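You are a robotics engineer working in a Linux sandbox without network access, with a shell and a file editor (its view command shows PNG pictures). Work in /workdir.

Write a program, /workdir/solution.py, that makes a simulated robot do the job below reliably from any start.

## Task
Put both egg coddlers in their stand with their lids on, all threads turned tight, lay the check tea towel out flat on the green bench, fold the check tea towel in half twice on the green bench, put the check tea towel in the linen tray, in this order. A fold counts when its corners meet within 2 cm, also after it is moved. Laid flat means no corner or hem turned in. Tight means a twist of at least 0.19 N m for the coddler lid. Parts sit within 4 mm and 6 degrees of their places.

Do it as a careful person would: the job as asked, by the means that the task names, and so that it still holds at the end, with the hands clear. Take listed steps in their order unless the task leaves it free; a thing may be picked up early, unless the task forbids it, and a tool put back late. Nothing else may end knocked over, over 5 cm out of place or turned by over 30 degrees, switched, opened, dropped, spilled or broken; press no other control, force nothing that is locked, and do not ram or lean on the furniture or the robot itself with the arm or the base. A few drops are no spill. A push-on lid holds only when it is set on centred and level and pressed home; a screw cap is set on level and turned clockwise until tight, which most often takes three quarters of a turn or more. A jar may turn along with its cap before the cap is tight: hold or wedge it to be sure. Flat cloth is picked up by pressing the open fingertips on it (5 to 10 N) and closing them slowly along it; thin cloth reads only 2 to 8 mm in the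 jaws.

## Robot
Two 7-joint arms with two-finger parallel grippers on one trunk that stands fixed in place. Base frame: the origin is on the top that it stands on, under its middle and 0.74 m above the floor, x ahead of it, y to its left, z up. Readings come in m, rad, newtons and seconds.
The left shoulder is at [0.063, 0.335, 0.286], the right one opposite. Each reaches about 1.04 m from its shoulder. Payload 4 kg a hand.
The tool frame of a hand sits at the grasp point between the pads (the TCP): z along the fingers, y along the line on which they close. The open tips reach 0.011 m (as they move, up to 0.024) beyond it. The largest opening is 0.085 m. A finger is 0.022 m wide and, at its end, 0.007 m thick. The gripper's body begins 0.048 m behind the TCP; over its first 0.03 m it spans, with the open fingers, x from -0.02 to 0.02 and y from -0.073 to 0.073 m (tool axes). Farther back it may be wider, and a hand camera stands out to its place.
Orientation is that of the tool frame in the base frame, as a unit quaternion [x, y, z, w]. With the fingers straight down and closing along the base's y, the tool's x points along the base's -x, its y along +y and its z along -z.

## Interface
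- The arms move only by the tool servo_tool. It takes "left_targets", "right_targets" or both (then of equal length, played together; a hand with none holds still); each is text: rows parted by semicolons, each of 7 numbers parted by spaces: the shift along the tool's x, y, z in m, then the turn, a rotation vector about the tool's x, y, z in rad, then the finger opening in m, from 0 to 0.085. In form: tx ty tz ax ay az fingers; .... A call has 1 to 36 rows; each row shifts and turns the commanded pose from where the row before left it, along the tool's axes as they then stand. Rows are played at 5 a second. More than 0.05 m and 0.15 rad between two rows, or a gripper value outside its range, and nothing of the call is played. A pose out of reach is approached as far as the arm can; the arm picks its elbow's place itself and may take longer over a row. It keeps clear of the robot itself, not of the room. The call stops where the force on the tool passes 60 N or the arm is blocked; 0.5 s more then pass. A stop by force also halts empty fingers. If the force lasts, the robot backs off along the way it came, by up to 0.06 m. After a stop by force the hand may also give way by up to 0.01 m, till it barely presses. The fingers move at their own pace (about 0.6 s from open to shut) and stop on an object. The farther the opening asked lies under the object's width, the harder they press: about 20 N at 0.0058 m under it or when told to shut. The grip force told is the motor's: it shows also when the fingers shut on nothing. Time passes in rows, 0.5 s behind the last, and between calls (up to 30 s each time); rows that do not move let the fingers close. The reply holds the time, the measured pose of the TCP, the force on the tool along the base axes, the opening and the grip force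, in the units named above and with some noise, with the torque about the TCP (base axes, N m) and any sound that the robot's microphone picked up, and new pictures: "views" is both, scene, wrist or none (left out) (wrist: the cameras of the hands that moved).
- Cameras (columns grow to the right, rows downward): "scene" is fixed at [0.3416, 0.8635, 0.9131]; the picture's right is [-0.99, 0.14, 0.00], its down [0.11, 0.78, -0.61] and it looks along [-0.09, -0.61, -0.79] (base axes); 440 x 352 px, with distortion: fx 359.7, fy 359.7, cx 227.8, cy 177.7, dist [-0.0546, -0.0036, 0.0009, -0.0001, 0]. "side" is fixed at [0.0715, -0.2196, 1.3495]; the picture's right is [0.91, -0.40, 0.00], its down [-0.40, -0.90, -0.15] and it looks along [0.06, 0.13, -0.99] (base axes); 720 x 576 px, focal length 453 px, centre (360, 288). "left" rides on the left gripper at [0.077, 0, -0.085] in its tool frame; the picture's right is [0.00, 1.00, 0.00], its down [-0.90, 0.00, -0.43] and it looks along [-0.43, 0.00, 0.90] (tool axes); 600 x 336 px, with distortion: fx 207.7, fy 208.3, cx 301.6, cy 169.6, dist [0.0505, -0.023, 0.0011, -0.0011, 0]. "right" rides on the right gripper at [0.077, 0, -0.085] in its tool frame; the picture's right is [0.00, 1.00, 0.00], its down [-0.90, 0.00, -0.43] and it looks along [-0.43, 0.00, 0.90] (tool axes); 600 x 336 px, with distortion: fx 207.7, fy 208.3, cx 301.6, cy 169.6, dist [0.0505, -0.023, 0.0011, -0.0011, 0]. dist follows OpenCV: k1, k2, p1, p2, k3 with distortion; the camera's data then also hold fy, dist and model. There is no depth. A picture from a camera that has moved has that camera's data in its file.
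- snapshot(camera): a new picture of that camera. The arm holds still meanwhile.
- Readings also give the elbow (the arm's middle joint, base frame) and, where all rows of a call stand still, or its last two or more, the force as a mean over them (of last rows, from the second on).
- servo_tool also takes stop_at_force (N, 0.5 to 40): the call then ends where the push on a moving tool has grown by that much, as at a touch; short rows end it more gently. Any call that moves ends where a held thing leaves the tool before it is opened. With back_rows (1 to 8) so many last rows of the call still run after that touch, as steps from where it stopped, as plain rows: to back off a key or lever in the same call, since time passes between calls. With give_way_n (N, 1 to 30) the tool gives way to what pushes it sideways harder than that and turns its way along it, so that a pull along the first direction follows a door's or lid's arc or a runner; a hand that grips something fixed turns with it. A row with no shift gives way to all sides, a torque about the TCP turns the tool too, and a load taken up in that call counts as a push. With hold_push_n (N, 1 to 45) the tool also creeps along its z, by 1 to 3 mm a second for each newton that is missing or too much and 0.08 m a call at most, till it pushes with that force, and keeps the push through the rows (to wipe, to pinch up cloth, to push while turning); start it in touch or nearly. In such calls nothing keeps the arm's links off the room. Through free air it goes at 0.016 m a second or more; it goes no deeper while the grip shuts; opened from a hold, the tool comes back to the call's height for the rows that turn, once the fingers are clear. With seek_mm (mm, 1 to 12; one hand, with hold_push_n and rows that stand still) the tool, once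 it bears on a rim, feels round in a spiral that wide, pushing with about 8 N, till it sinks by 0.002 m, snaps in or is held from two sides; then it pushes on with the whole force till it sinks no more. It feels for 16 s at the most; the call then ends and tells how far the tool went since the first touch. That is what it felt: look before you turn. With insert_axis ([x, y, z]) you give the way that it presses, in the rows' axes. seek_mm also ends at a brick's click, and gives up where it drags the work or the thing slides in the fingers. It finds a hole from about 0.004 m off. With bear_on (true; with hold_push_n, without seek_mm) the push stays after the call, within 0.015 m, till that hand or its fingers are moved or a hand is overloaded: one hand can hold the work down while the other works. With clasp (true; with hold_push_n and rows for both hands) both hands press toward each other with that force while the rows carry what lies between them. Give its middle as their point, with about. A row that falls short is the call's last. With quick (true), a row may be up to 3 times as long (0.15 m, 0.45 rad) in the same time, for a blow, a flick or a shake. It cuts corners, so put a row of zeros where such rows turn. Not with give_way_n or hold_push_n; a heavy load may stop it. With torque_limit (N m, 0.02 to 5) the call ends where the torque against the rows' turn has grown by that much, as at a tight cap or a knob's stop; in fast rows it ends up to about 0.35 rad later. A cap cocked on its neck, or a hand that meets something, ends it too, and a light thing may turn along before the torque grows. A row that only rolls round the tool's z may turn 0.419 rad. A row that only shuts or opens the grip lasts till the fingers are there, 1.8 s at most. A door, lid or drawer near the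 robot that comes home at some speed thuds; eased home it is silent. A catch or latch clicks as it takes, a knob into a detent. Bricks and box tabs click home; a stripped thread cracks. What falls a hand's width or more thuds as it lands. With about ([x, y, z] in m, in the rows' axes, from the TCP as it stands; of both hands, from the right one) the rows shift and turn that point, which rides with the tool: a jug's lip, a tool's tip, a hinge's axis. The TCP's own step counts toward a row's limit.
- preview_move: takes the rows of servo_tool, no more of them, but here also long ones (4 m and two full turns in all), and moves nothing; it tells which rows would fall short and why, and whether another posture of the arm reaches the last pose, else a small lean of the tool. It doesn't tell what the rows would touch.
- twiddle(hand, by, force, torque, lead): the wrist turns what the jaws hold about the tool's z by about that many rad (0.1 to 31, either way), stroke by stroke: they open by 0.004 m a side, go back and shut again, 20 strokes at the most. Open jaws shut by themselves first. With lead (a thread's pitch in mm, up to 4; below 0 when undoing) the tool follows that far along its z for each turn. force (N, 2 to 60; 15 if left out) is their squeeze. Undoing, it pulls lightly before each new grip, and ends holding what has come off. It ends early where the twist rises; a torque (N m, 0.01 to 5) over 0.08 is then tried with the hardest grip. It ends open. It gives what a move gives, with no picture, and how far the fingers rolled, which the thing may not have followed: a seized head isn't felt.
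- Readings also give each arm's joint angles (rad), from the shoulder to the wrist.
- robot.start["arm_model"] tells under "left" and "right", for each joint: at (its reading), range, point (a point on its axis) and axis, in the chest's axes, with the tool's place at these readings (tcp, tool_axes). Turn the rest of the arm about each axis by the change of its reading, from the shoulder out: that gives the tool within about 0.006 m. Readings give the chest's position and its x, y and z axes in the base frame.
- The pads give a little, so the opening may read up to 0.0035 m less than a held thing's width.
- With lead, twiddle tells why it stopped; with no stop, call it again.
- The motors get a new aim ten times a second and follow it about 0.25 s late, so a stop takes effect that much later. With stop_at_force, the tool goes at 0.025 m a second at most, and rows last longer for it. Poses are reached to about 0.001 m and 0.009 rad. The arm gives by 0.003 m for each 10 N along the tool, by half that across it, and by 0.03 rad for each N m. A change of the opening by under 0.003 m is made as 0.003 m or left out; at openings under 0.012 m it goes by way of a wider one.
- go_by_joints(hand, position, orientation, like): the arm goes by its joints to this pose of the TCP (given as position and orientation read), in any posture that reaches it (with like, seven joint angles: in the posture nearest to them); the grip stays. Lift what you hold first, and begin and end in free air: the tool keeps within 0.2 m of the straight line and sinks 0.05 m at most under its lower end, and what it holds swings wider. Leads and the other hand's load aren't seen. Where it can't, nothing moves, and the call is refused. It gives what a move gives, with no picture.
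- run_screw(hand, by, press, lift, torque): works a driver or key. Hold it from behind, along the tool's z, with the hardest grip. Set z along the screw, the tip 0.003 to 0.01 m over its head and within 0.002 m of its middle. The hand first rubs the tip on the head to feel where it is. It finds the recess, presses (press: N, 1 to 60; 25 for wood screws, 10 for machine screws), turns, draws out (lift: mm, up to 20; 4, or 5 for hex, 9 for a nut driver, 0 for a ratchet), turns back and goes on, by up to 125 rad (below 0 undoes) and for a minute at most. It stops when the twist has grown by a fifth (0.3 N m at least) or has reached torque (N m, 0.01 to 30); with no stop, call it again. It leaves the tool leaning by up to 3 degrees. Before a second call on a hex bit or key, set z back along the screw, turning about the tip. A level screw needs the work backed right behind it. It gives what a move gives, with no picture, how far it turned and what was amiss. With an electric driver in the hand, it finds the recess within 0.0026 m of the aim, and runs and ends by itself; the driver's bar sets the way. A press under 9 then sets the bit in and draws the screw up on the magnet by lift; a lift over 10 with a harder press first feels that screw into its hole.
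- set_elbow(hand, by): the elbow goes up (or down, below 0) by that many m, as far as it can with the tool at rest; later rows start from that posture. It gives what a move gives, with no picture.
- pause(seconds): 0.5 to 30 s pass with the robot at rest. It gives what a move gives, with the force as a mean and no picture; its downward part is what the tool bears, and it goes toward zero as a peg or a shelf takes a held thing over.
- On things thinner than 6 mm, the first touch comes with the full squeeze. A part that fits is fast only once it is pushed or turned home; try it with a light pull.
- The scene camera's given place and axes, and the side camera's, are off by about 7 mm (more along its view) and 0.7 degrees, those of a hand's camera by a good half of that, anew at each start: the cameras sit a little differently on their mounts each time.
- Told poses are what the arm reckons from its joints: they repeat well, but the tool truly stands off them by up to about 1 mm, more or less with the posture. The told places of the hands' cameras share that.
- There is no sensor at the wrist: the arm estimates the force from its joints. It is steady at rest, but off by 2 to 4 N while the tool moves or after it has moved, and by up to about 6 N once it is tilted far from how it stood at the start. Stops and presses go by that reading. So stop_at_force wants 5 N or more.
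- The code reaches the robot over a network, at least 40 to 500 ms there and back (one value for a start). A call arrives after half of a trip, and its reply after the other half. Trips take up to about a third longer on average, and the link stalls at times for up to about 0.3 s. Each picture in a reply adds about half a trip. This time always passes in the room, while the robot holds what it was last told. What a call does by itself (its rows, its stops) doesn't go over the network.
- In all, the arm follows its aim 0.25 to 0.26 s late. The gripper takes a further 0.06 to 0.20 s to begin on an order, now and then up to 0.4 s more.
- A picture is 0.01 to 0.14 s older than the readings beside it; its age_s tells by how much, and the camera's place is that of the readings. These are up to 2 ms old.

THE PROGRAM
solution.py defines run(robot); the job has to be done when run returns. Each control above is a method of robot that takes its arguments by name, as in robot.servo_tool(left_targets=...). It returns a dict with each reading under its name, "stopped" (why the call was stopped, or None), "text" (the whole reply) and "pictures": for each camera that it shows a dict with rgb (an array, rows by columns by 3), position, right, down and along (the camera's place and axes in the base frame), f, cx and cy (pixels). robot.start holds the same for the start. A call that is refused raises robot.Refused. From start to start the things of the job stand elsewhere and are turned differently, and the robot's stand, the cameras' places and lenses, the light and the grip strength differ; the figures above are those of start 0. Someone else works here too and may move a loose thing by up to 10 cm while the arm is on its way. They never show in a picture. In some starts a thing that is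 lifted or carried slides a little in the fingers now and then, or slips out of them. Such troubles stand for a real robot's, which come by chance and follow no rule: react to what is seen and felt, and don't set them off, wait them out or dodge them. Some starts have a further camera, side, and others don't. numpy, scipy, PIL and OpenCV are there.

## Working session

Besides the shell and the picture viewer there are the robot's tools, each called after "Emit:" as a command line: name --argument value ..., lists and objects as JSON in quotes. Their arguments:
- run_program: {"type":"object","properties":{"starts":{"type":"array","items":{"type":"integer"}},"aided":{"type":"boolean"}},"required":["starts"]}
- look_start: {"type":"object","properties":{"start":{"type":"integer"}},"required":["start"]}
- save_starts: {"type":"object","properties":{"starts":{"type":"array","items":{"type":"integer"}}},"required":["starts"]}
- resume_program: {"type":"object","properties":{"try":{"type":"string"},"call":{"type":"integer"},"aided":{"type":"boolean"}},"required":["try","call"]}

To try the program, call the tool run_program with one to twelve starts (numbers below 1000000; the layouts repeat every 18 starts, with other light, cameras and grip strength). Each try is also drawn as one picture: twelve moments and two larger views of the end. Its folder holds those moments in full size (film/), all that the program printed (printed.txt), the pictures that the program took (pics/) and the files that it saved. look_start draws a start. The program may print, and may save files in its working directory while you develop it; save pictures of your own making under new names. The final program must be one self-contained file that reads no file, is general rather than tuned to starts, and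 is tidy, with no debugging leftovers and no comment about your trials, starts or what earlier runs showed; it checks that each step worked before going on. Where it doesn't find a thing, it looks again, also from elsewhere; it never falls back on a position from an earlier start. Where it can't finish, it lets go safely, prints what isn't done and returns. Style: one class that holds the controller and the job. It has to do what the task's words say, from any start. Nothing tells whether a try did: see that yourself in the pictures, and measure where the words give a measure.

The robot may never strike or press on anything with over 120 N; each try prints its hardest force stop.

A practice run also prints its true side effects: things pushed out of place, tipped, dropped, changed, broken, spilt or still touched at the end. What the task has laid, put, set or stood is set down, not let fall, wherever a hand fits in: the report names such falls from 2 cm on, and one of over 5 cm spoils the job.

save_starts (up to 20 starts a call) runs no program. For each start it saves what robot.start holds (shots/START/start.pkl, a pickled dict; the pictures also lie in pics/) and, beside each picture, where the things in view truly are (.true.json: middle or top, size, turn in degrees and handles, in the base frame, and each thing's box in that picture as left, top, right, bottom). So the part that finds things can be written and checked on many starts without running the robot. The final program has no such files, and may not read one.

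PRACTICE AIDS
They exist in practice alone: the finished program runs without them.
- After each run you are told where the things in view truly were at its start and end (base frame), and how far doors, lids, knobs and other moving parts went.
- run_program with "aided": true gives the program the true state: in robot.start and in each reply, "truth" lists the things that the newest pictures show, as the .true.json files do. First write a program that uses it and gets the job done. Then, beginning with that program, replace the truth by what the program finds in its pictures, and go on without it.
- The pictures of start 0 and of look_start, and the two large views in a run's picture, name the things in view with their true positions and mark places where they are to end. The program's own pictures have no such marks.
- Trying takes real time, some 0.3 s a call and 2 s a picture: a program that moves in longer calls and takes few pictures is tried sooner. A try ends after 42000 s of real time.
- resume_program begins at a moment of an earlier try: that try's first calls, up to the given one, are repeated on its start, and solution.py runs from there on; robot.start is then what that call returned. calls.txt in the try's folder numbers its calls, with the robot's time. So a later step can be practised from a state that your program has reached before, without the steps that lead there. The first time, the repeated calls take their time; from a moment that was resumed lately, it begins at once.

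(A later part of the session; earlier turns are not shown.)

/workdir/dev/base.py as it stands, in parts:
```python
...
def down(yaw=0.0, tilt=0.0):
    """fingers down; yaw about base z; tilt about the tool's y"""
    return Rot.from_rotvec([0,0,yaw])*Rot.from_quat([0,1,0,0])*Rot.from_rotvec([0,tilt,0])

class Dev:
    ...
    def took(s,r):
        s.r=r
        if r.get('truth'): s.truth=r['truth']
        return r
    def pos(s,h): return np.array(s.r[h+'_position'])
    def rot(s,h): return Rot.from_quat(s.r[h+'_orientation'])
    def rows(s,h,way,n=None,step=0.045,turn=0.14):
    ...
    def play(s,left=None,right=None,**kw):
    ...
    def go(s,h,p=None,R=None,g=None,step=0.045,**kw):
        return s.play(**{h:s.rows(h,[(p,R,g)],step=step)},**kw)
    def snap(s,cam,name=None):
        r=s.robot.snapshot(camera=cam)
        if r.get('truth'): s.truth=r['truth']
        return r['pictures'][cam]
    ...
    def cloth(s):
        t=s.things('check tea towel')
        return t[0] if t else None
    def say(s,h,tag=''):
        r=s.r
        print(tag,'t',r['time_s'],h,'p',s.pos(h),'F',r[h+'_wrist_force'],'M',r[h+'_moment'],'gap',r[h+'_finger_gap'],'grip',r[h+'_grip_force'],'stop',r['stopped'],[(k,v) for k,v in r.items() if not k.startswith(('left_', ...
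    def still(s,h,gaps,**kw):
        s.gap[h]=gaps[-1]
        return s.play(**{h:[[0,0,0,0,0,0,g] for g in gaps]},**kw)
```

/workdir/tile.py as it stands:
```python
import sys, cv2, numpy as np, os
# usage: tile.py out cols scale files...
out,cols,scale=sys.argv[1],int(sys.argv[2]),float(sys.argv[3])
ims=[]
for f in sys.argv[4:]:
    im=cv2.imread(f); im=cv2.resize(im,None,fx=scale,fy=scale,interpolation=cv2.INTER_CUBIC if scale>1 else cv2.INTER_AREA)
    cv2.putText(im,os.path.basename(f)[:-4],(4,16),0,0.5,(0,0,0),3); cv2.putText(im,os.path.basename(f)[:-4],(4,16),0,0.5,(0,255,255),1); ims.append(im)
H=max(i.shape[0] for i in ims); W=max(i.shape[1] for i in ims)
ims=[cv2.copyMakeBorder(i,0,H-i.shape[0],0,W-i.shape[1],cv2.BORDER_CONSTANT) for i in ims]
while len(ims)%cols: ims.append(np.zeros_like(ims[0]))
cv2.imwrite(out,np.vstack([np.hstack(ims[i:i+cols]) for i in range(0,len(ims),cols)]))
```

Emit:
run_program --starts '[0,1]' --aided true

```text
start 0: the program ran to its end; ended at 23 s after 9 calls; force stops 0; side effects: dry towel is still touched; picture: runs/003_start0/film.png
truly, at the start (base frame, m): coddler stand middle [0.172, 0.228, 0.01], turned -160.0 degrees; egg coddler middle [0.439, 0.31, 0.029], turned 176.0 degrees; egg coddler middle [0.455, 0.396, 0.029], turned 30.0 degrees; coddler lid middle [0.254, 0.41, 0.018], turned -158.0 degrees; coddler lid middle [0.309, 0.297, 0.018], turned 40.0 degrees; check tea towel middle [0.302, -0.044, 0.018], its own corners [[0.331, 0.069, 0.003], [0.247, 0.047, 0.001], [0.262, 0.001, 0.034], [0.377, -0.112, 0.001]], 24% lying open; green bench top [0.235, -0.05, 0.0], turned 90.0 degrees; dry tray top [0.339, -0.406, 0.006], turned 116.0 degrees
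truly, at the end (base frame, m): coddler stand middle [0.172, 0.228, 0.01], turned -160.0 degrees; egg coddler middle [0.439, 0.31, 0.029], turned 176.0 degrees; egg coddler middle [0.455, 0.396, 0.029], turned 30.0 degrees; coddler lid middle [0.254, 0.41, 0.018], turned -158.0 degrees; coddler lid middle [0.309, 0.297, 0.018], turned 40.0 degrees; check tea towel middle [0.421, -0.056, 0.303], its own corners [[0.514, -0.089, 0.18], [0.354, -0.028, 0.079], [0.461, -0.06, 0.229], [0.455, -0.073, 0.406]], 12% lying open; green bench top [0.235, -0.05, 0.0], turned 90.0 degrees; dry tray top [0.339, -0.406, 0.006], turned 116.0 degrees
 t 2.6 right p [ 0.3632 -0.099   0.1003] F [-0.1, -0.1, 0.7] M [-0.08, -0.07, 0.2] gap 0.0357 grip 0.1 stop None []
 t 3.9 right p [ 0.3621 -0.0987  0.0345] F [0.2, 1.4, -0.4] M [-0.12, 0.04, 0.36] gap 0.0351 grip 0.1 stop None []
stopped: stopped in row 1 (right hand): the force on the tool changed by as much as was asked; the commanded pose now lies on the row's line, as far along as the tool got
touch t 5.4 right p [ 0.3625 -0.0981  0.0263] F [-0.6, 0.7, 1.3] M [0.05, 0.03, 0.21] gap 0.0357 grip 0.1 stop stopped in row 1 (right hand): the force on the tool changed by as much as was asked; the commanded pose now lies on the row's line, as far along as the tool got []
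pinch t 9.3 right p [ 0.3632 -0.0984  0.0274] F [-0.6, -0.3, 7.6] M [-0.02, -0.18, 0.23] gap 0.0027 grip 20.1 stop None []
 t 11.3 right p [ 0.3613 -0.0989  0.0968] F [-0.6, -0.9, 0.5] M [0.31, -0.02, 0.14] gap 0.0027 grip 20.0 stop None []
 t 16.2 right p [ 0.4393 -0.0549  0.4985] F [0.1, -0.9, 0.3] M [0.19, 0.07, 0.16] gap 0.0027 grip 19.7 stop None [('right hand out of reach, approached as far as the arm can', 'row 10 (row 10: joint 6 at its end (1 is at the shoulder); short by 0.011 m and 0.0 rad)')]
{'name': 'check tea towel', 'centre': [0.42, -0.056, 0.303], 'corners': [[0.377, 0.012, 0.113], [0.346, -0.103, 0.177], [0.434, -0.153, 0.255], [0.511, -0.088, 0.179]], 'top_z': 0.489, 'own_corners': [[0.511, -0.088, 0.179], [0.351, -0.033, 0.079], [0.46, -0.056, 0.228], [0.455, -0.073, 0.405]], 'lies_open': 0.13}
 t 19.7 left p [0.4501 0.3005 0.3505] F [2.2, -3.1, -2.3] M [0.53, 0.35, -0.27] gap 0.0852 grip 0.0 stop None []
{'name': 'check tea towel', 'centre': [0.421, -0.056, 0.303], 'corners': [[0.384, 0.014, 0.114], [0.344, -0.098, 0.177], [0.431, -0.155, 0.256], [0.514, -0.089, 0.18]], 'top_z': 0.489, 'own_corners': [[0.514, -0.089, 0.18], [0.354, -0.028, 0.079], [0.461, -0.06, 0.229], [0.455, -0.073, 0.406]], 'lies_open': 0.12}
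{'name': 'check tea towel', 'centre': [0.421, -0.056, 0.303], 'corners': [[0.383, 0.014, 0.114], [0.344, -0.098, 0.177], [0.431, -0.155, 0.256], [0.514, -0.089, 0.18]], 'top_z': 0.489, 'own_corners': [[0.514, -0.089, 0.18], [0.354, -0.028, 0.079], [0.461, -0.06, 0.229], [0.455, -0.073, 0.406]], 'lies_open': 0.12}
real 1798434716.1565177 165.9424765110016

start 1: the program ran to its end; ended at 65 s after 13 calls; force stops 0; side effects: none; picture: runs/003_start1/film.png
truly, at the start (base frame, m): coddler stand middle [0.287, 0.205, 0.01], turned 6.0 degrees; egg coddler middle [0.385, 0.14, 0.029], turned 111.0 degrees; egg coddler middle [0.151, 0.212, 0.029], turned 119.0 degrees; coddler lid middle [0.225, 0.377, 0.018], turned -158.0 degrees; coddler lid middle [0.338, 0.357, 0.018], turned -104.0 degrees; check tea towel middle [0.319, -0.029, 0.02], its own corners [[0.38, 0.07, 0.004], [0.291, 0.074, 0.001], [0.296, 0.003, 0.059], [0.435, -0.127, 0.001]], 27% lying open; green bench top [0.185, -0.05, 0.0], turned 90.0 degrees; dry tray top [0.276, -0.392, 0.006], turned 78.0 degrees
truly, at the end (base frame, m): coddler stand middle [0.287, 0.205, 0.01], turned 6.0 degrees; egg coddler middle [0.388, 0.138, 0.029], turned -16.0 degrees; egg coddler middle [0.151, 0.212, 0.029], turned 119.0 degrees; coddler lid middle [0.225, 0.377, 0.018], turned -158.0 degrees; coddler lid middle [0.388, 0.138, 0.069], turned 102.0 degrees; check tea towel middle [0.319, -0.029, 0.02], its own corners [[0.38, 0.07, 0.004], [0.291, 0.074, 0.001], [0.296, 0.003, 0.059], [0.435, -0.127, 0.001]], 27% lying open; green bench top [0.185, -0.05, 0.0], turned 90.0 degrees; dry tray top [0.276, -0.392, 0.006], turned 78.0 degrees
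long as the tool got
touch t 19.2 left p [0.386  0.1388 0.098 ] F [1.1, 2.0, -0.3] M [-0.3, 0.2, -0.01] gap 0.0236 grip 37.5 stop stopped in row 1 (left hand): the force on the tool changed by as much as was asked; the commanded pose now lies on the row's line, as far along as the tool got []
[{'name': 'coddler lid', 'centre': [0.225, 0.377, 0.018], 'size': [0.058, 0.058, 0.035], 'yaw': -158.0, 'tilt': 0, 'foot_top_z': [0.0, 0.035]}, {'name': 'coddler lid', 'centre': [0.385, 0.138, 0.075], 'size': [0.058, 0.058, 0.035], 'yaw': -104.0, 'tilt': 1, 'foot_top_z': [0.057, 0.093]}] [{'name': 'egg coddler', 'centre': [0.385, 0.139, 0.034], 'size': [0.054, 0.053, 0.058], 'yaw': 111.0, 'tilt': 1, 'foot_top_z': [0.005, 0.064]}, {'name': 'egg coddler', 'centre': [0.151, 0.212, 0.029], 'size': [0.054, 0.053, 0.058], 'yaw': 119.0, 'tilt': 0, 'foot_top_z': [0.0, 0.058]}]
twiddle t 63.5 left p [0.3874 0.1395 0.0985] F [1.8, 1.8, -0.3] M [-0.04, 0.29, -0.13] gap 0.0353 grip 0.1 stop None [('fingers rolled', 9.006), ('strokes', 4)]
time_s: 63.5
left_position: [0.3874, 0.1395, 0.0985]
left_orientation: [-0.214, 0.977, -0.001, -0.002]
left_wrist_force: [1.8, 1.8, -0.3]
left_mean force: [1.88, 1.77, -0.24]
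left_moment: [-0.04, 0.29, -0.13]
left_finger_gap: 0.0353
left_grip_force: 0.1
left_joint angles: [-0.075, 0.653, -0.867, 2.009, 0.695, 0.805, 1.51]
left_elbow: [0.31, 0.3561, 0.6231]
right_position: [0.3839, 0.0295, 0.1299]
right_orientation: [0.637, -0.637, -0.306, -0.307]
right_wrist_force: [3.0, 0.0, 2.0]
right_mean force: [2.99, 0.01, 1.94]
right_moment: [-0.54, 0.24, 0.17]
right_finger_gap: 0.0851
right_grip_force: 0.1
right_joint angles: [-0.398, 1.752, -1.847, 2.175, 1.735, 1.018, 2.939]
right_elbow: [0.4372, -0.5029, 0.2159]
chest position: [0.0001, -0.0001, 0.2857]
chest axes: [[1.0, 0.0, 0.0], [0.0, 1.0, 0.0], [0.0, 0.0, 1.0]]
fingers rolled: 9.006
strokes: 4
[{'name': 'coddler lid', 'centre': [0.225, 0.377, 0.018], 'size': [0.058, 0.058, 0.035], 'yaw': -158.0, 'tilt': 0, 'foot_top_z': [0.0, 0.035]}, {'name': 'coddler lid', 'centre': [0.388, 0.138, 0.069], 'size': [0.058, 0.058, 0.035], 'yaw': 102.0, 'tilt': 0, 'foot_top_z': [0.052, 0.087]}] [{'name': 'egg coddler', 'centre': [0.388, 0.138, 0.029], 'size': [0.054, 0.053, 0.058], 'yaw': -16.0, 'tilt': 0, 'foot_top_z': [0.0, 0.058]}, {'name': 'egg coddler', 'centre': [0.151, 0.212, 0.029], 'size': [0.054, 0.053, 0.058], 'yaw': 119.0, 'tilt': 0, 'foot_top_z': [0.0, 0.058]}]
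real 1798434716.1788738 155.0149166584015
```

```bash
cd /workdir; ls runs/003_start0/pics/*.png runs/003_start1/pics/*.png | xargs -n1 basename | tr '\n' ' '; head -12 runs/003_start1/printed.txt | cut -c1-330; P=runs/003_start1/pics; python3 tile.py view/a.png 3 1 $(ls $P/*.png | tail -n +5); P=runs/003_start0/pics; python3 tile.py view/b.png 3 1 $(ls $P/*.png | tail -n +5)
```

```text
000_left.png 000_right.png 000_scene.png 000_side.png 001_right.png 003_right.png 005_right.png 006_right.png 008_scene.png 009_left.png 009_scene.png 011_left.png 000_left.png 000_right.png 000_scene.png 000_side.png 002_left.png 003_left.png 006_right.png 008_right.png 010_right.png 013_right.png 016_right.png 017_left.png  t 1.7 left p [0.3371 0.3566 0.1002] F [2.1, 0.4, 1.1] M [-0.01, 0.32, -0.03] gap 0.0505 grip 0.2 stop None []
 t 2.9 left p [0.339  0.3564 0.042 ] F [-1.3, 0.5, 1.7] M [-0.02, -0.21, 0.06] gap 0.0505 grip 0.0 stop None []
grip t 4.2 left p [0.339  0.3566 0.0421] F [-1.4, 0.5, 1.5] M [0.0, -0.22, 0.07] gap 0.0236 grip 38.3 stop None []
 t 6.5 left p [0.4208 0.1514 0.3005] F [-0.5, 0.5, 0.5] M [-0.14, -0.03, -0.11] gap 0.0236 grip 37.6 stop None []
 t 13.1 right p [0.4205 0.0804 0.3607] F [3.4, 1.5, 2.7] M [-0.84, 0.22, 0.26] gap 0.0851 grip 0.0 stop None []
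 t 15.0 right p [0.3846 0.0284 0.1297] F [3.1, 1.3, 1.7] M [-0.64, 0.32, 0.22] gap 0.0851 grip 0.1 stop None []
 t 17.5 left p [0.3865 0.139  0.1089] F [0.6, 0.8, 1.9] M [-0.06, 0.2, -0.04] gap 0.0236 grip 37.6 stop None []
stopped: stopped in row 1 (left hand): the force on the tool changed by as much as was asked; the commanded pose now lies on the row's line, as far along as the tool got
touch t 19.2 left p [0.386  0.1388 0.098 ] F [1.1, 2.0, -0.3] M [-0.3, 0.2, -0.01] gap 0.0236 grip 37.5 stop stopped in row 1 (left hand): the force on the tool changed by as much as was asked; the commanded pose now lies on the row's line, as far along as the tool got []
[{'name': 'coddler lid', 'centre': [0.225, 0.377, 0.018], 'size': [0.058, 0.058, 0.035], 'yaw': -158.0, 'tilt': 0, 'foot_top_z': [0.0, 0.035]}, {'name': 'coddler lid', 'centre': [0.385, 0.138, 0.075], 'size': [0.058, 0.058, 0.035], 'yaw': -104.0, 'tilt': 1, 'foot_top_z': [0.057, 0.093]}] [{'name': 'egg coddler', 'centre': [0.385
twiddle t 63.5 left p [0.3874 0.1395 0.0985] F [1.8, 1.8, -0.3] M [-0.04, 0.29, -0.13] gap 0.0353 grip 0.1 stop None [('fingers rolled', 9.006), ('strokes', 4)]
time_s: 63.5
```

View /workdir/view/a.png

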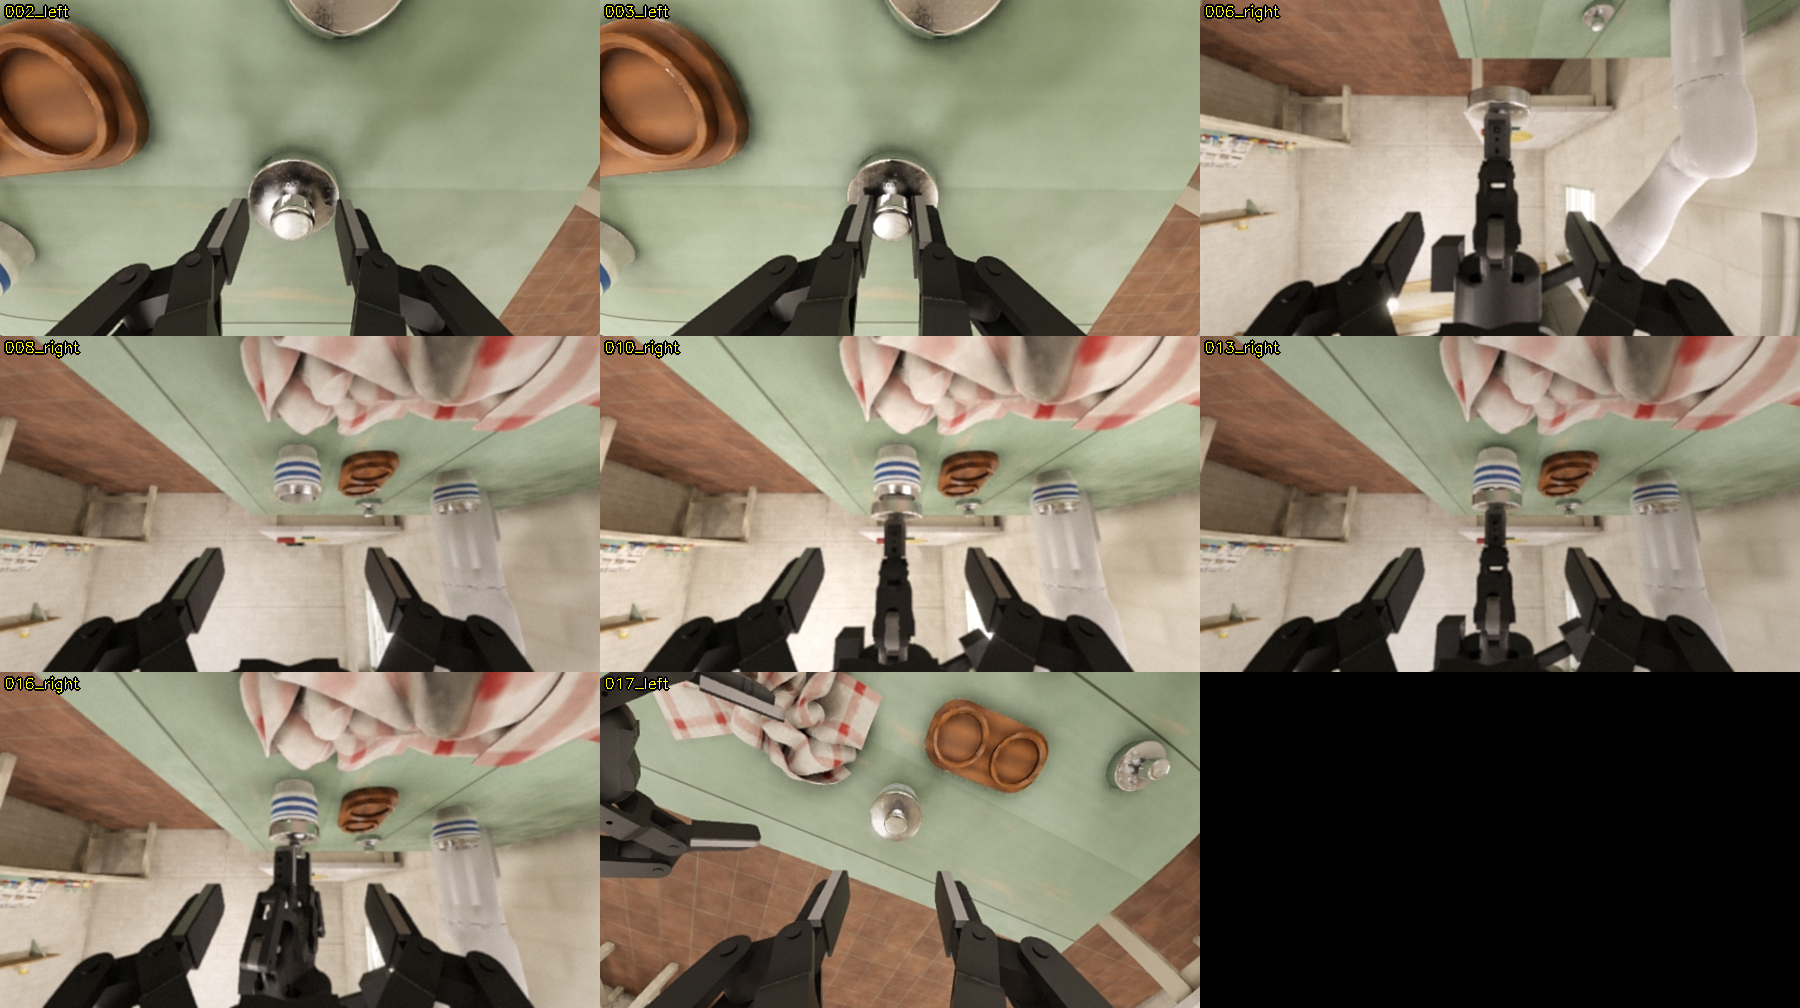

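View /workdir/view/b.png

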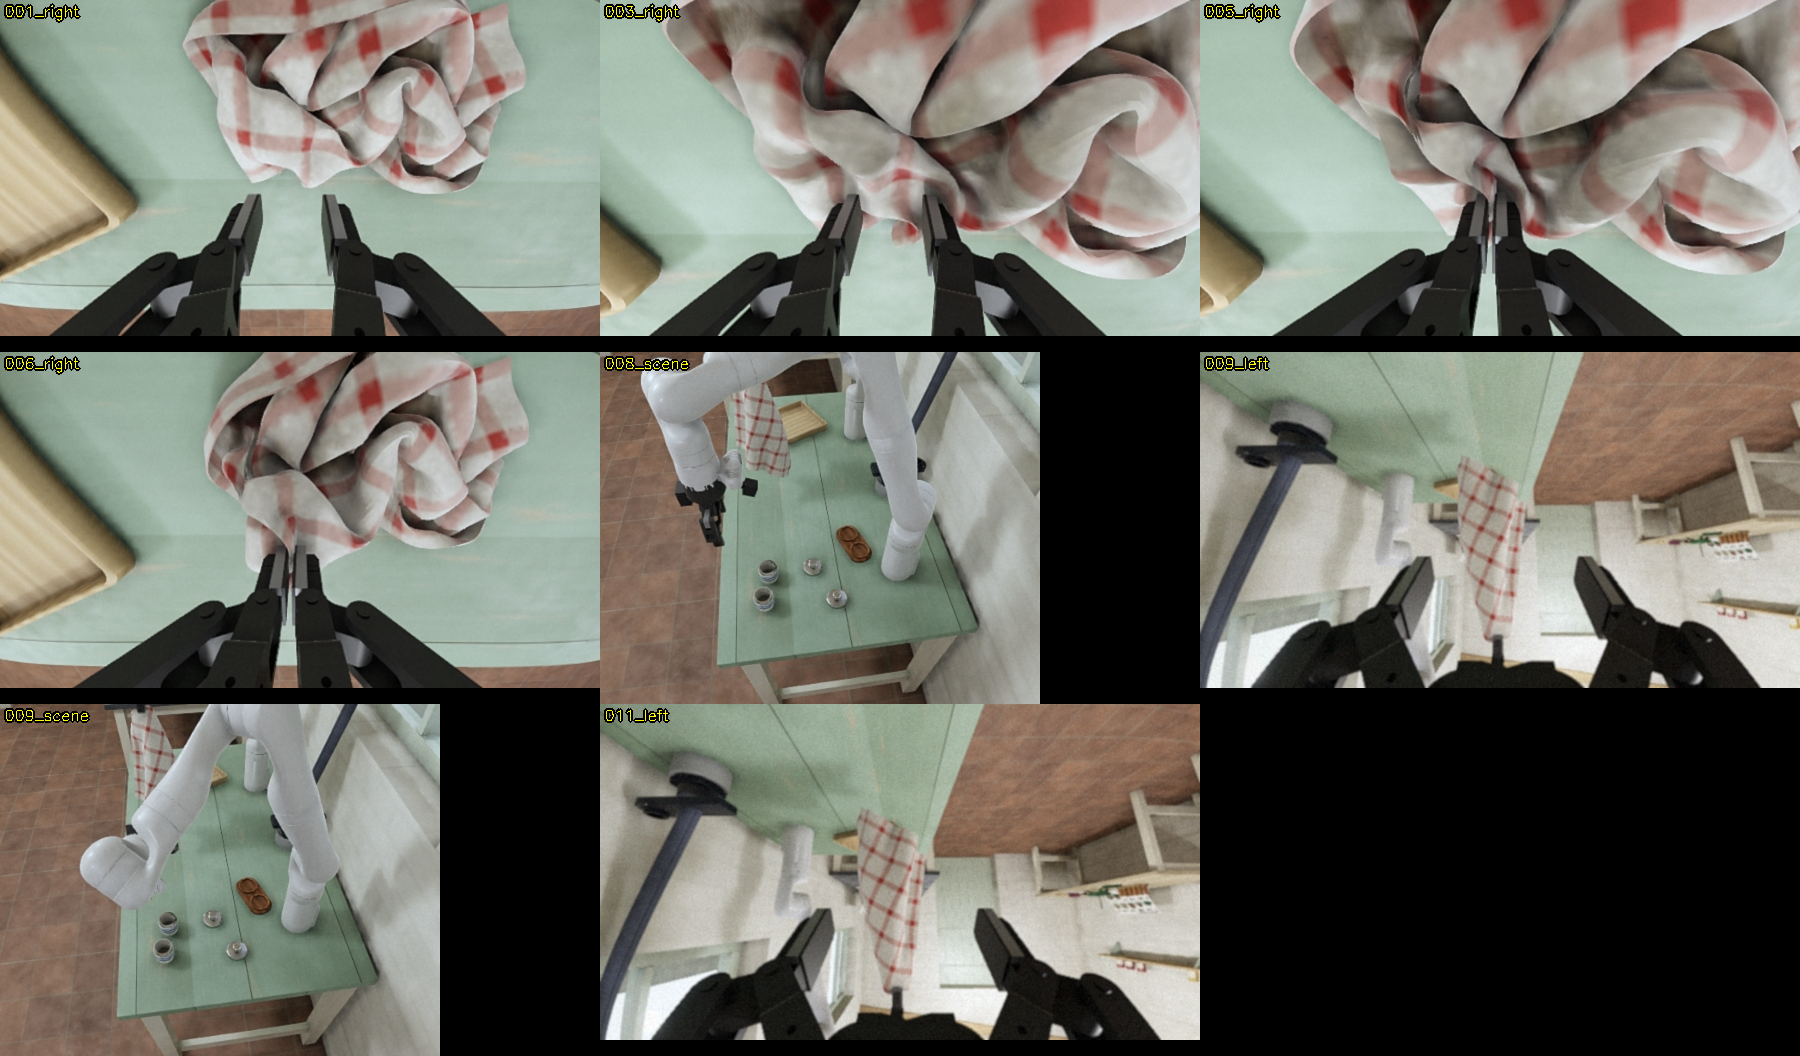

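```bash
cd /workdir
cat > dev/kin0.py <<'E'
import numpy as np, pickle
from scipy.spatial.transform import Rotation as Rot
np.set_printoptions(precision=4, suppress=True, linewidth=200)
d=pickle.load(open('shots/0/start.pkl','rb'))
class Arm:
    def __init__(s,m,chest):
        s.at=np.array(m['at']); s.P=np.array(m['point'])+chest; s.A=np.array(m['axis']); s.A/=np.linalg.norm(s.A,axis=1)[:,None]
        s.tcp=np.array(m['tcp'])+chest; s.R=Rot.from_matrix(np.array(m['tool_axes']).T).as_matrix(); s.lim=np.array(m['range'])
    def fk(s,q):
        R=np.eye(3); t=np.zeros(3); P=[];A=[]
        for i in range(7):
            P.append(R@s.P[i]+t); A.append(R@s.A[i])
            Ri=Rot.from_rotvec(s.A[i]*(q[i]-s.at[i])).as_matrix()
            t=t+R@(s.P[i]-Ri@s.P[i]); R=R@Ri
        return R@s.tcp+t,R@s.R,np.array(P),np.array(A)
    def track(s,q,p,Rt,n=40):
        p0,R0,_,_=s.fk(q); rv=Rot.from_matrix(Rt@R0.T).as_rotvec()
        for k in list(range(1,n+1))+[n]*3:
            pk=p0+(p-p0)*k/n; Rk=Rot.from_rotvec(rv*k/n).as_matrix()@R0
            pc,Rc,P,A=s.fk(q)
            J=np.vstack([np.cross(A,pc-P).T,A.T]); e=np.r_[pk-pc,Rot.from_matrix(Rk@Rc.T).as_rotvec()]
            q=q+J.T@np.linalg.solve(J@J.T+1e-5*np.eye(6),e)
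        return q
if __name__=='__main__':
    L=Arm(d['arm_model']['left'],np.array(d['chest position'])); Rr=Arm(d['arm_model']['right'],np.array(d['chest position']))
    for a in (L,Rr):
        p,R,P,A=a.fk(np.zeros(7)); print(p,R,P,A,sep='\n')
    D=Rot.from_quat([0,1,0,0]).as_matrix()
    q=L.at
    for p,obs in [([0.439,0.31,0.2],[0.73, 0.375, 0.908, 1.908, -0.344, 1.025, -2.813]),([0.309,0.297,0.2],[1.775, 0.11, 1.798, 2.262, -0.136, 0.909, -3.032]),([0.1885,0.236,0.2],[2.244, 0.625, 2.377, 2.454, -0.445, 1.199, -2.733])]:
        q=L.track(q,np.array(p),D); print(q,obs,L.fk(np.array(obs))[0],L.fk(q)[2][3],L.fk(np.array(obs))[2][3]); q=np.array(obs)
    for s in range(18):
        e=pickle.load(open(f'shots/{s}/start.pkl','rb')); print(s,e['left_joint angles'],e['left_elbow'],e['right_joint angles'],e['right_elbow'])
E
python3 dev/kin0.py
```

```text
[0.0603 0.3286 1.3306]
[[-1.     -0.0002  0.    ]
 [ 0.0002 -1.     -0.0001]
 [ 0.     -0.0001  1.    ]]
[[0.0602 0.33   0.1576]
 [0.0602 0.3354 0.2859]
 [0.0602 0.3418 0.4964]
 [0.0602 0.3353 0.7067]
 [0.0602 0.329  0.9151]
 [0.0602 0.3288 1.0211]
 [0.0603 0.3286 1.1885]]
[[ 0.      0.     -1.    ]
 [ 0.0001  1.      0.    ]
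 [ 0.      0.      1.    ]
 [ 0.0001  1.     -0.    ]
 [ 0.      0.      1.    ]
 [ 0.0002  1.      0.    ]
 [ 0.     -0.0001  1.    ]]
[ 0.0602 -0.3287  1.3305]
[[-1.      0.0002  0.0001]
 [-0.0002 -1.      0.    ]
 [ 0.0001  0.      1.    ]]
[[ 0.0602 -0.33    0.1576]
 [ 0.0602 -0.3354  0.2859]
 [ 0.0602 -0.3417  0.4963]
 [ 0.0602 -0.3354  0.7067]
 [ 0.0602 -0.329   0.9151]
 [ 0.0602 -0.3289  1.021 ]
 [ 0.0602 -0.3287  1.1885]]
[[ 0.      0.      1.    ]
 [ 0.      1.      0.    ]
 [-0.      0.     -1.    ]
 [ 0.0001  1.      0.    ]
 [-0.0001  0.     -1.    ]
 [-0.      1.     -0.    ]
 [-0.0001 -0.     -1.    ]]
[ 0.7303  0.377   0.9096  1.9086 -0.3473  1.0222 -2.8114] [0.73, 0.375, 0.908, 1.908, -0.344, 1.025, -2.813] [0.4382 0.3099 0.2006] [0.1843 0.2293 0.6753] [0.1838 0.2299 0.6756]
[ 1.0626 -0.0133  0.946   2.257   0.014   0.8924 -3.2671] [1.775, 0.11, 1.798, 2.262, -0.136, 0.909, -3.032] [0.3092 0.2961 0.2001] [0.067  0.3342 0.7067] [0.0625 0.276  0.7035]
[ 2.313   0.5762  2.3868  2.4538 -0.4185  1.1636 -2.8066] [2.244, 0.625, 2.377, 2.454, -0.445, 1.199, -2.733] [0.1891 0.2364 0.1997] [-0.0851  0.1472  0.6364] [-0.0827  0.1245  0.6245]
0 [0.511, 0.415, 0.937, 1.395, -0.332, 1.496, -2.733] [0.216, 0.2513, 0.669] [0.199, 0.62, -0.515, 1.176, 0.293, 1.417, 2.464] [0.2979, -0.2882, 0.63]
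1 [-0.885, 0.654, -1.557, 1.663, 0.658, 1.491, 2.412] [0.2102, 0.532, 0.6229] [0.51, 0.223, -0.229, 1.496, 0.051, 1.429, 2.402] [0.1431, -0.2901, 0.6961]
2 [-0.237, 0.216, 0.469, 1.508, -0.099, 1.44, -2.429] [0.1492, 0.3582, 0.6959] [0.803, 0.382, -0.026, 1.403, 0.01, 1.354, 2.314] [0.1732, -0.221, 0.676]
3 [1.993, -0.702, 1.321, 1.749, 0.677, 1.592, 2.414] [0.1792, 0.5691, 0.611] [0.302, 0.407, -0.398, 1.361, 0.157, 1.403, 2.445] [0.2179, -0.287, 0.6729]
4 [0.508, 0.422, 0.916, 1.428, -0.333, 1.454, -2.738] [0.219, 0.251, 0.6679] [0.449, 0.51, -0.297, 1.403, 0.15, 1.25, 2.384] [0.246, -0.247, 0.6541]
5 [0.649, 0.407, 1.054, 1.431, -0.353, 1.506, -2.749] [0.2022, 0.233, 0.6699] [0.22, 0.461, -0.513, 1.497, 0.232, 1.246, 2.377] [0.241, -0.296, 0.6641]
6 [0.658, 0.579, 1.276, 1.597, -0.562, 1.389, -2.463] [0.2521, 0.194, 0.635] [0.208, 0.452, -0.517, 1.506, 0.23, 1.244, 2.386] [0.2381, -0.2989, 0.666]
7 [-0.721, 0.419, -1.189, 1.506, 0.389, 1.478, 2.667] [0.178, 0.4469, 0.6731] [0.22, 0.459, -0.504, 1.517, 0.23, 1.223, 2.382] [0.2409, -0.2958, 0.6641]
8 [0.115, 0.454, 0.925, 1.337, -0.358, 1.524, -2.365] [0.2491, 0.316, 0.662] [0.766, 0.349, -0.038, 1.421, 0.014, 1.374, 2.337] [0.1671, -0.2341, 0.6812]
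9 [0.572, 0.147, 1.098, 1.707, -0.134, 1.368, -2.595] [0.1213, 0.3011, 0.701] [0.702, 0.337, -0.096, 1.527, 0.037, 1.276, 2.34] [0.1701, -0.2451, 0.6829]
10 [0.431, 0.497, 0.965, 1.381, -0.407, 1.47, -2.625] [0.2501, 0.252, 0.6529] [0.337, 0.457, -0.393, 1.412, 0.176, 1.306, 2.403] [0.2349, -0.275, 0.6639]
11 [-0.003, 0.206, 0.379, 1.517, -0.075, 1.435, -2.756] [0.148, 0.3359, 0.6971] [0.84, 0.36, 0.045, 1.388, -0.016, 1.393, 2.349] [0.1632, -0.2229, 0.68]
12 [0.124, 0.412, 0.766, 1.347, -0.281, 1.491, -2.52] [0.2321, 0.316, 0.67] [0.394, 0.457, -0.325, 1.386, 0.147, 1.319, 2.417] [0.2319, -0.2641, 0.6639]
13 [0.188, 0.29, 0.599, 1.684, -0.173, 1.22, -2.691] [0.183, 0.3131, 0.6879] [0.737, 0.311, -0.045, 1.375, 0.014, 1.456, 2.358] [0.159, -0.2478, 0.6871]
14 [-0.309, 0.466, 0.461, 1.494, -0.215, 1.23, -2.342] [0.241, 0.394, 0.6602] [0.833, 0.372, 0.017, 1.314, -0.007, 1.456, 2.327] [0.1669, -0.2199, 0.6779]
15 [0.412, 0.457, 1.082, 1.663, -0.421, 1.276, -2.389] [0.238, 0.262, 0.6611] [0.859, 0.417, 0.009, 1.333, -0.005, 1.389, 2.292] [0.1761, -0.204, 0.67]
16 [-1.086, 0.438, 0.267, 1.482, -0.119, 1.239, -1.775] [0.139, 0.4918, 0.6661] [0.911, 0.447, 0.059, 1.321, -0.028, 1.374, 2.288] [0.1759, -0.1889, 0.6651]
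17 [-0.52, 0.689, -1.297, 1.557, 0.67, 1.408, 2.313] [0.2829, 0.4691, 0.614] [-0.19, 0.298, -0.801, 1.504, 0.215, 1.429, 2.522] [0.1758, -0.3599, 0.689]
```

```bash
cd /workdir
cat >> dev/base.py <<'E'
    def home(s,h,p,R=None):
        R=R or out()
        sy=0.33 if h=='left' else -0.33
        a=np.arctan2(p[1]-sy,p[0]-0.06)
        q1=-a if h=='left' else a
        s.took(s.robot.go_by_joints(hand=h,position=list(map(float,p)),orientation=list(R.as_quat()),like=[q1,0.4,0,1.5,0,1.3,0]))
    def pinch(s,h,p,R,g=0.035,z=0.035,push=7,**kw):
        s.play(**{h:s.rows(h,[([p[0],p[1],0.1],R,g),([p[0],p[1],z],R,g)])})
        s.go(h,[p[0],p[1],0.01],stop_at_force=6,**kw)
        s.still(h,list(np.linspace(g,0,7)[1:])+[0,0],hold_push_n=push,**kw); s.say(h,'pinch')
    def both(s,L,R,step=0.045,**kw):
        rl,rr=[],[]
        st={h:(s.pos(h),s.rot(h)) for h in('left','right')}
        for wl,wr in zip(L,R):
            n=1; tg={}
            for h,w in(('left',wl),('right',wr)):
                p,Q=st[h]; q=np.array(w[0]) if w[0] is not None else p; Q2=w[1] if len(w)>1 and w[1] is not None else Q
                n=max(n,int(np.ceil(np.linalg.norm(q-p)/step)),int(np.ceil((Q.inv()*Q2).magnitude()/0.14)))
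                tg[h]=(q,Q2,w[2] if len(w)>2 and w[2] is not None else s.gap[h])
            for h,o in(('left',rl),('right',rr)):
                p,Q=st[h]; q,Q2,g=tg[h]; rv=(Q.inv()*Q2).as_rotvec()
                for i in range(n): o.append(np.r_[(Q*Rot.from_rotvec(rv*i/n)).inv().apply((q-p)/n),rv/n,g])
                st[h]=(q,Q2); s.gap[h]=g
        return s.play(left=rl,right=rr,**kw)
def out(yaw=0.0,tilt=0.0):
    """tool x along yaw (camera outward); tilt>0: fingers lean toward yaw"""
    return down(yaw+np.pi,tilt)
E
cat > dev/e3.py <<'E'
def run(robot):
    d=Dev(robot); t=time.time()
    tw=d.cloth(); C=np.array(tw['own_corners']); m=np.array(tw['centre'])
    d.home('left',[0.5,0.42,0.3]); d.say('left'); print(d.r['left_joint angles'])
    d.home('right',[m[0]+0.03,m[1],0.25],out(0,0.3)); d.say('right'); print(d.r['right_joint angles'])
    d.snap('right'); print('real',time.time()-t)
    c=C[1]; u=(m-c)[:2]; u/=np.linalg.norm(u)
    p=c[:2]+0.02*u
    yaw=np.arctan2(u[1],u[0]); yaw=(yaw-0.8+np.pi/2)%np.pi-np.pi/2+0.8
    d.pinch('right',p,out(yaw),views='wrist')
    d.go('right',[m[0],m[1],0.25],out(0.5,0))
    d.go('right',[0.42,m[1],0.6],out(0.5,0.7),views='scene'); d.say('right'); print(d.cloth()); print('real',time.time()-t)
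    d.go('left',[0.45,m[1]+0.35,0.35],out(-np.pi/2,1.4),views='wrist')
    d.go('right',[0.62,m[1],0.52],out(0.5,0.7))
    d.play(right=d.rows('right',[([0.68,m[1],0.2],out(0.5,0.3)),([0.6,m[1],0.08],out(0.5,0.0)),([0.17,m[1],0.04],out(0.5,0.0))],step=0.035),views='scene'); print(d.cloth())
    d.go('left',[0.36,m[1]+0.05,0.35],out(0,0.4),views='wrist'); print(d.cloth())
    print('real',t,time.time()-t)
E
cat dev/base.py dev/e3.py > solution.py
```

```text
(no output)
```

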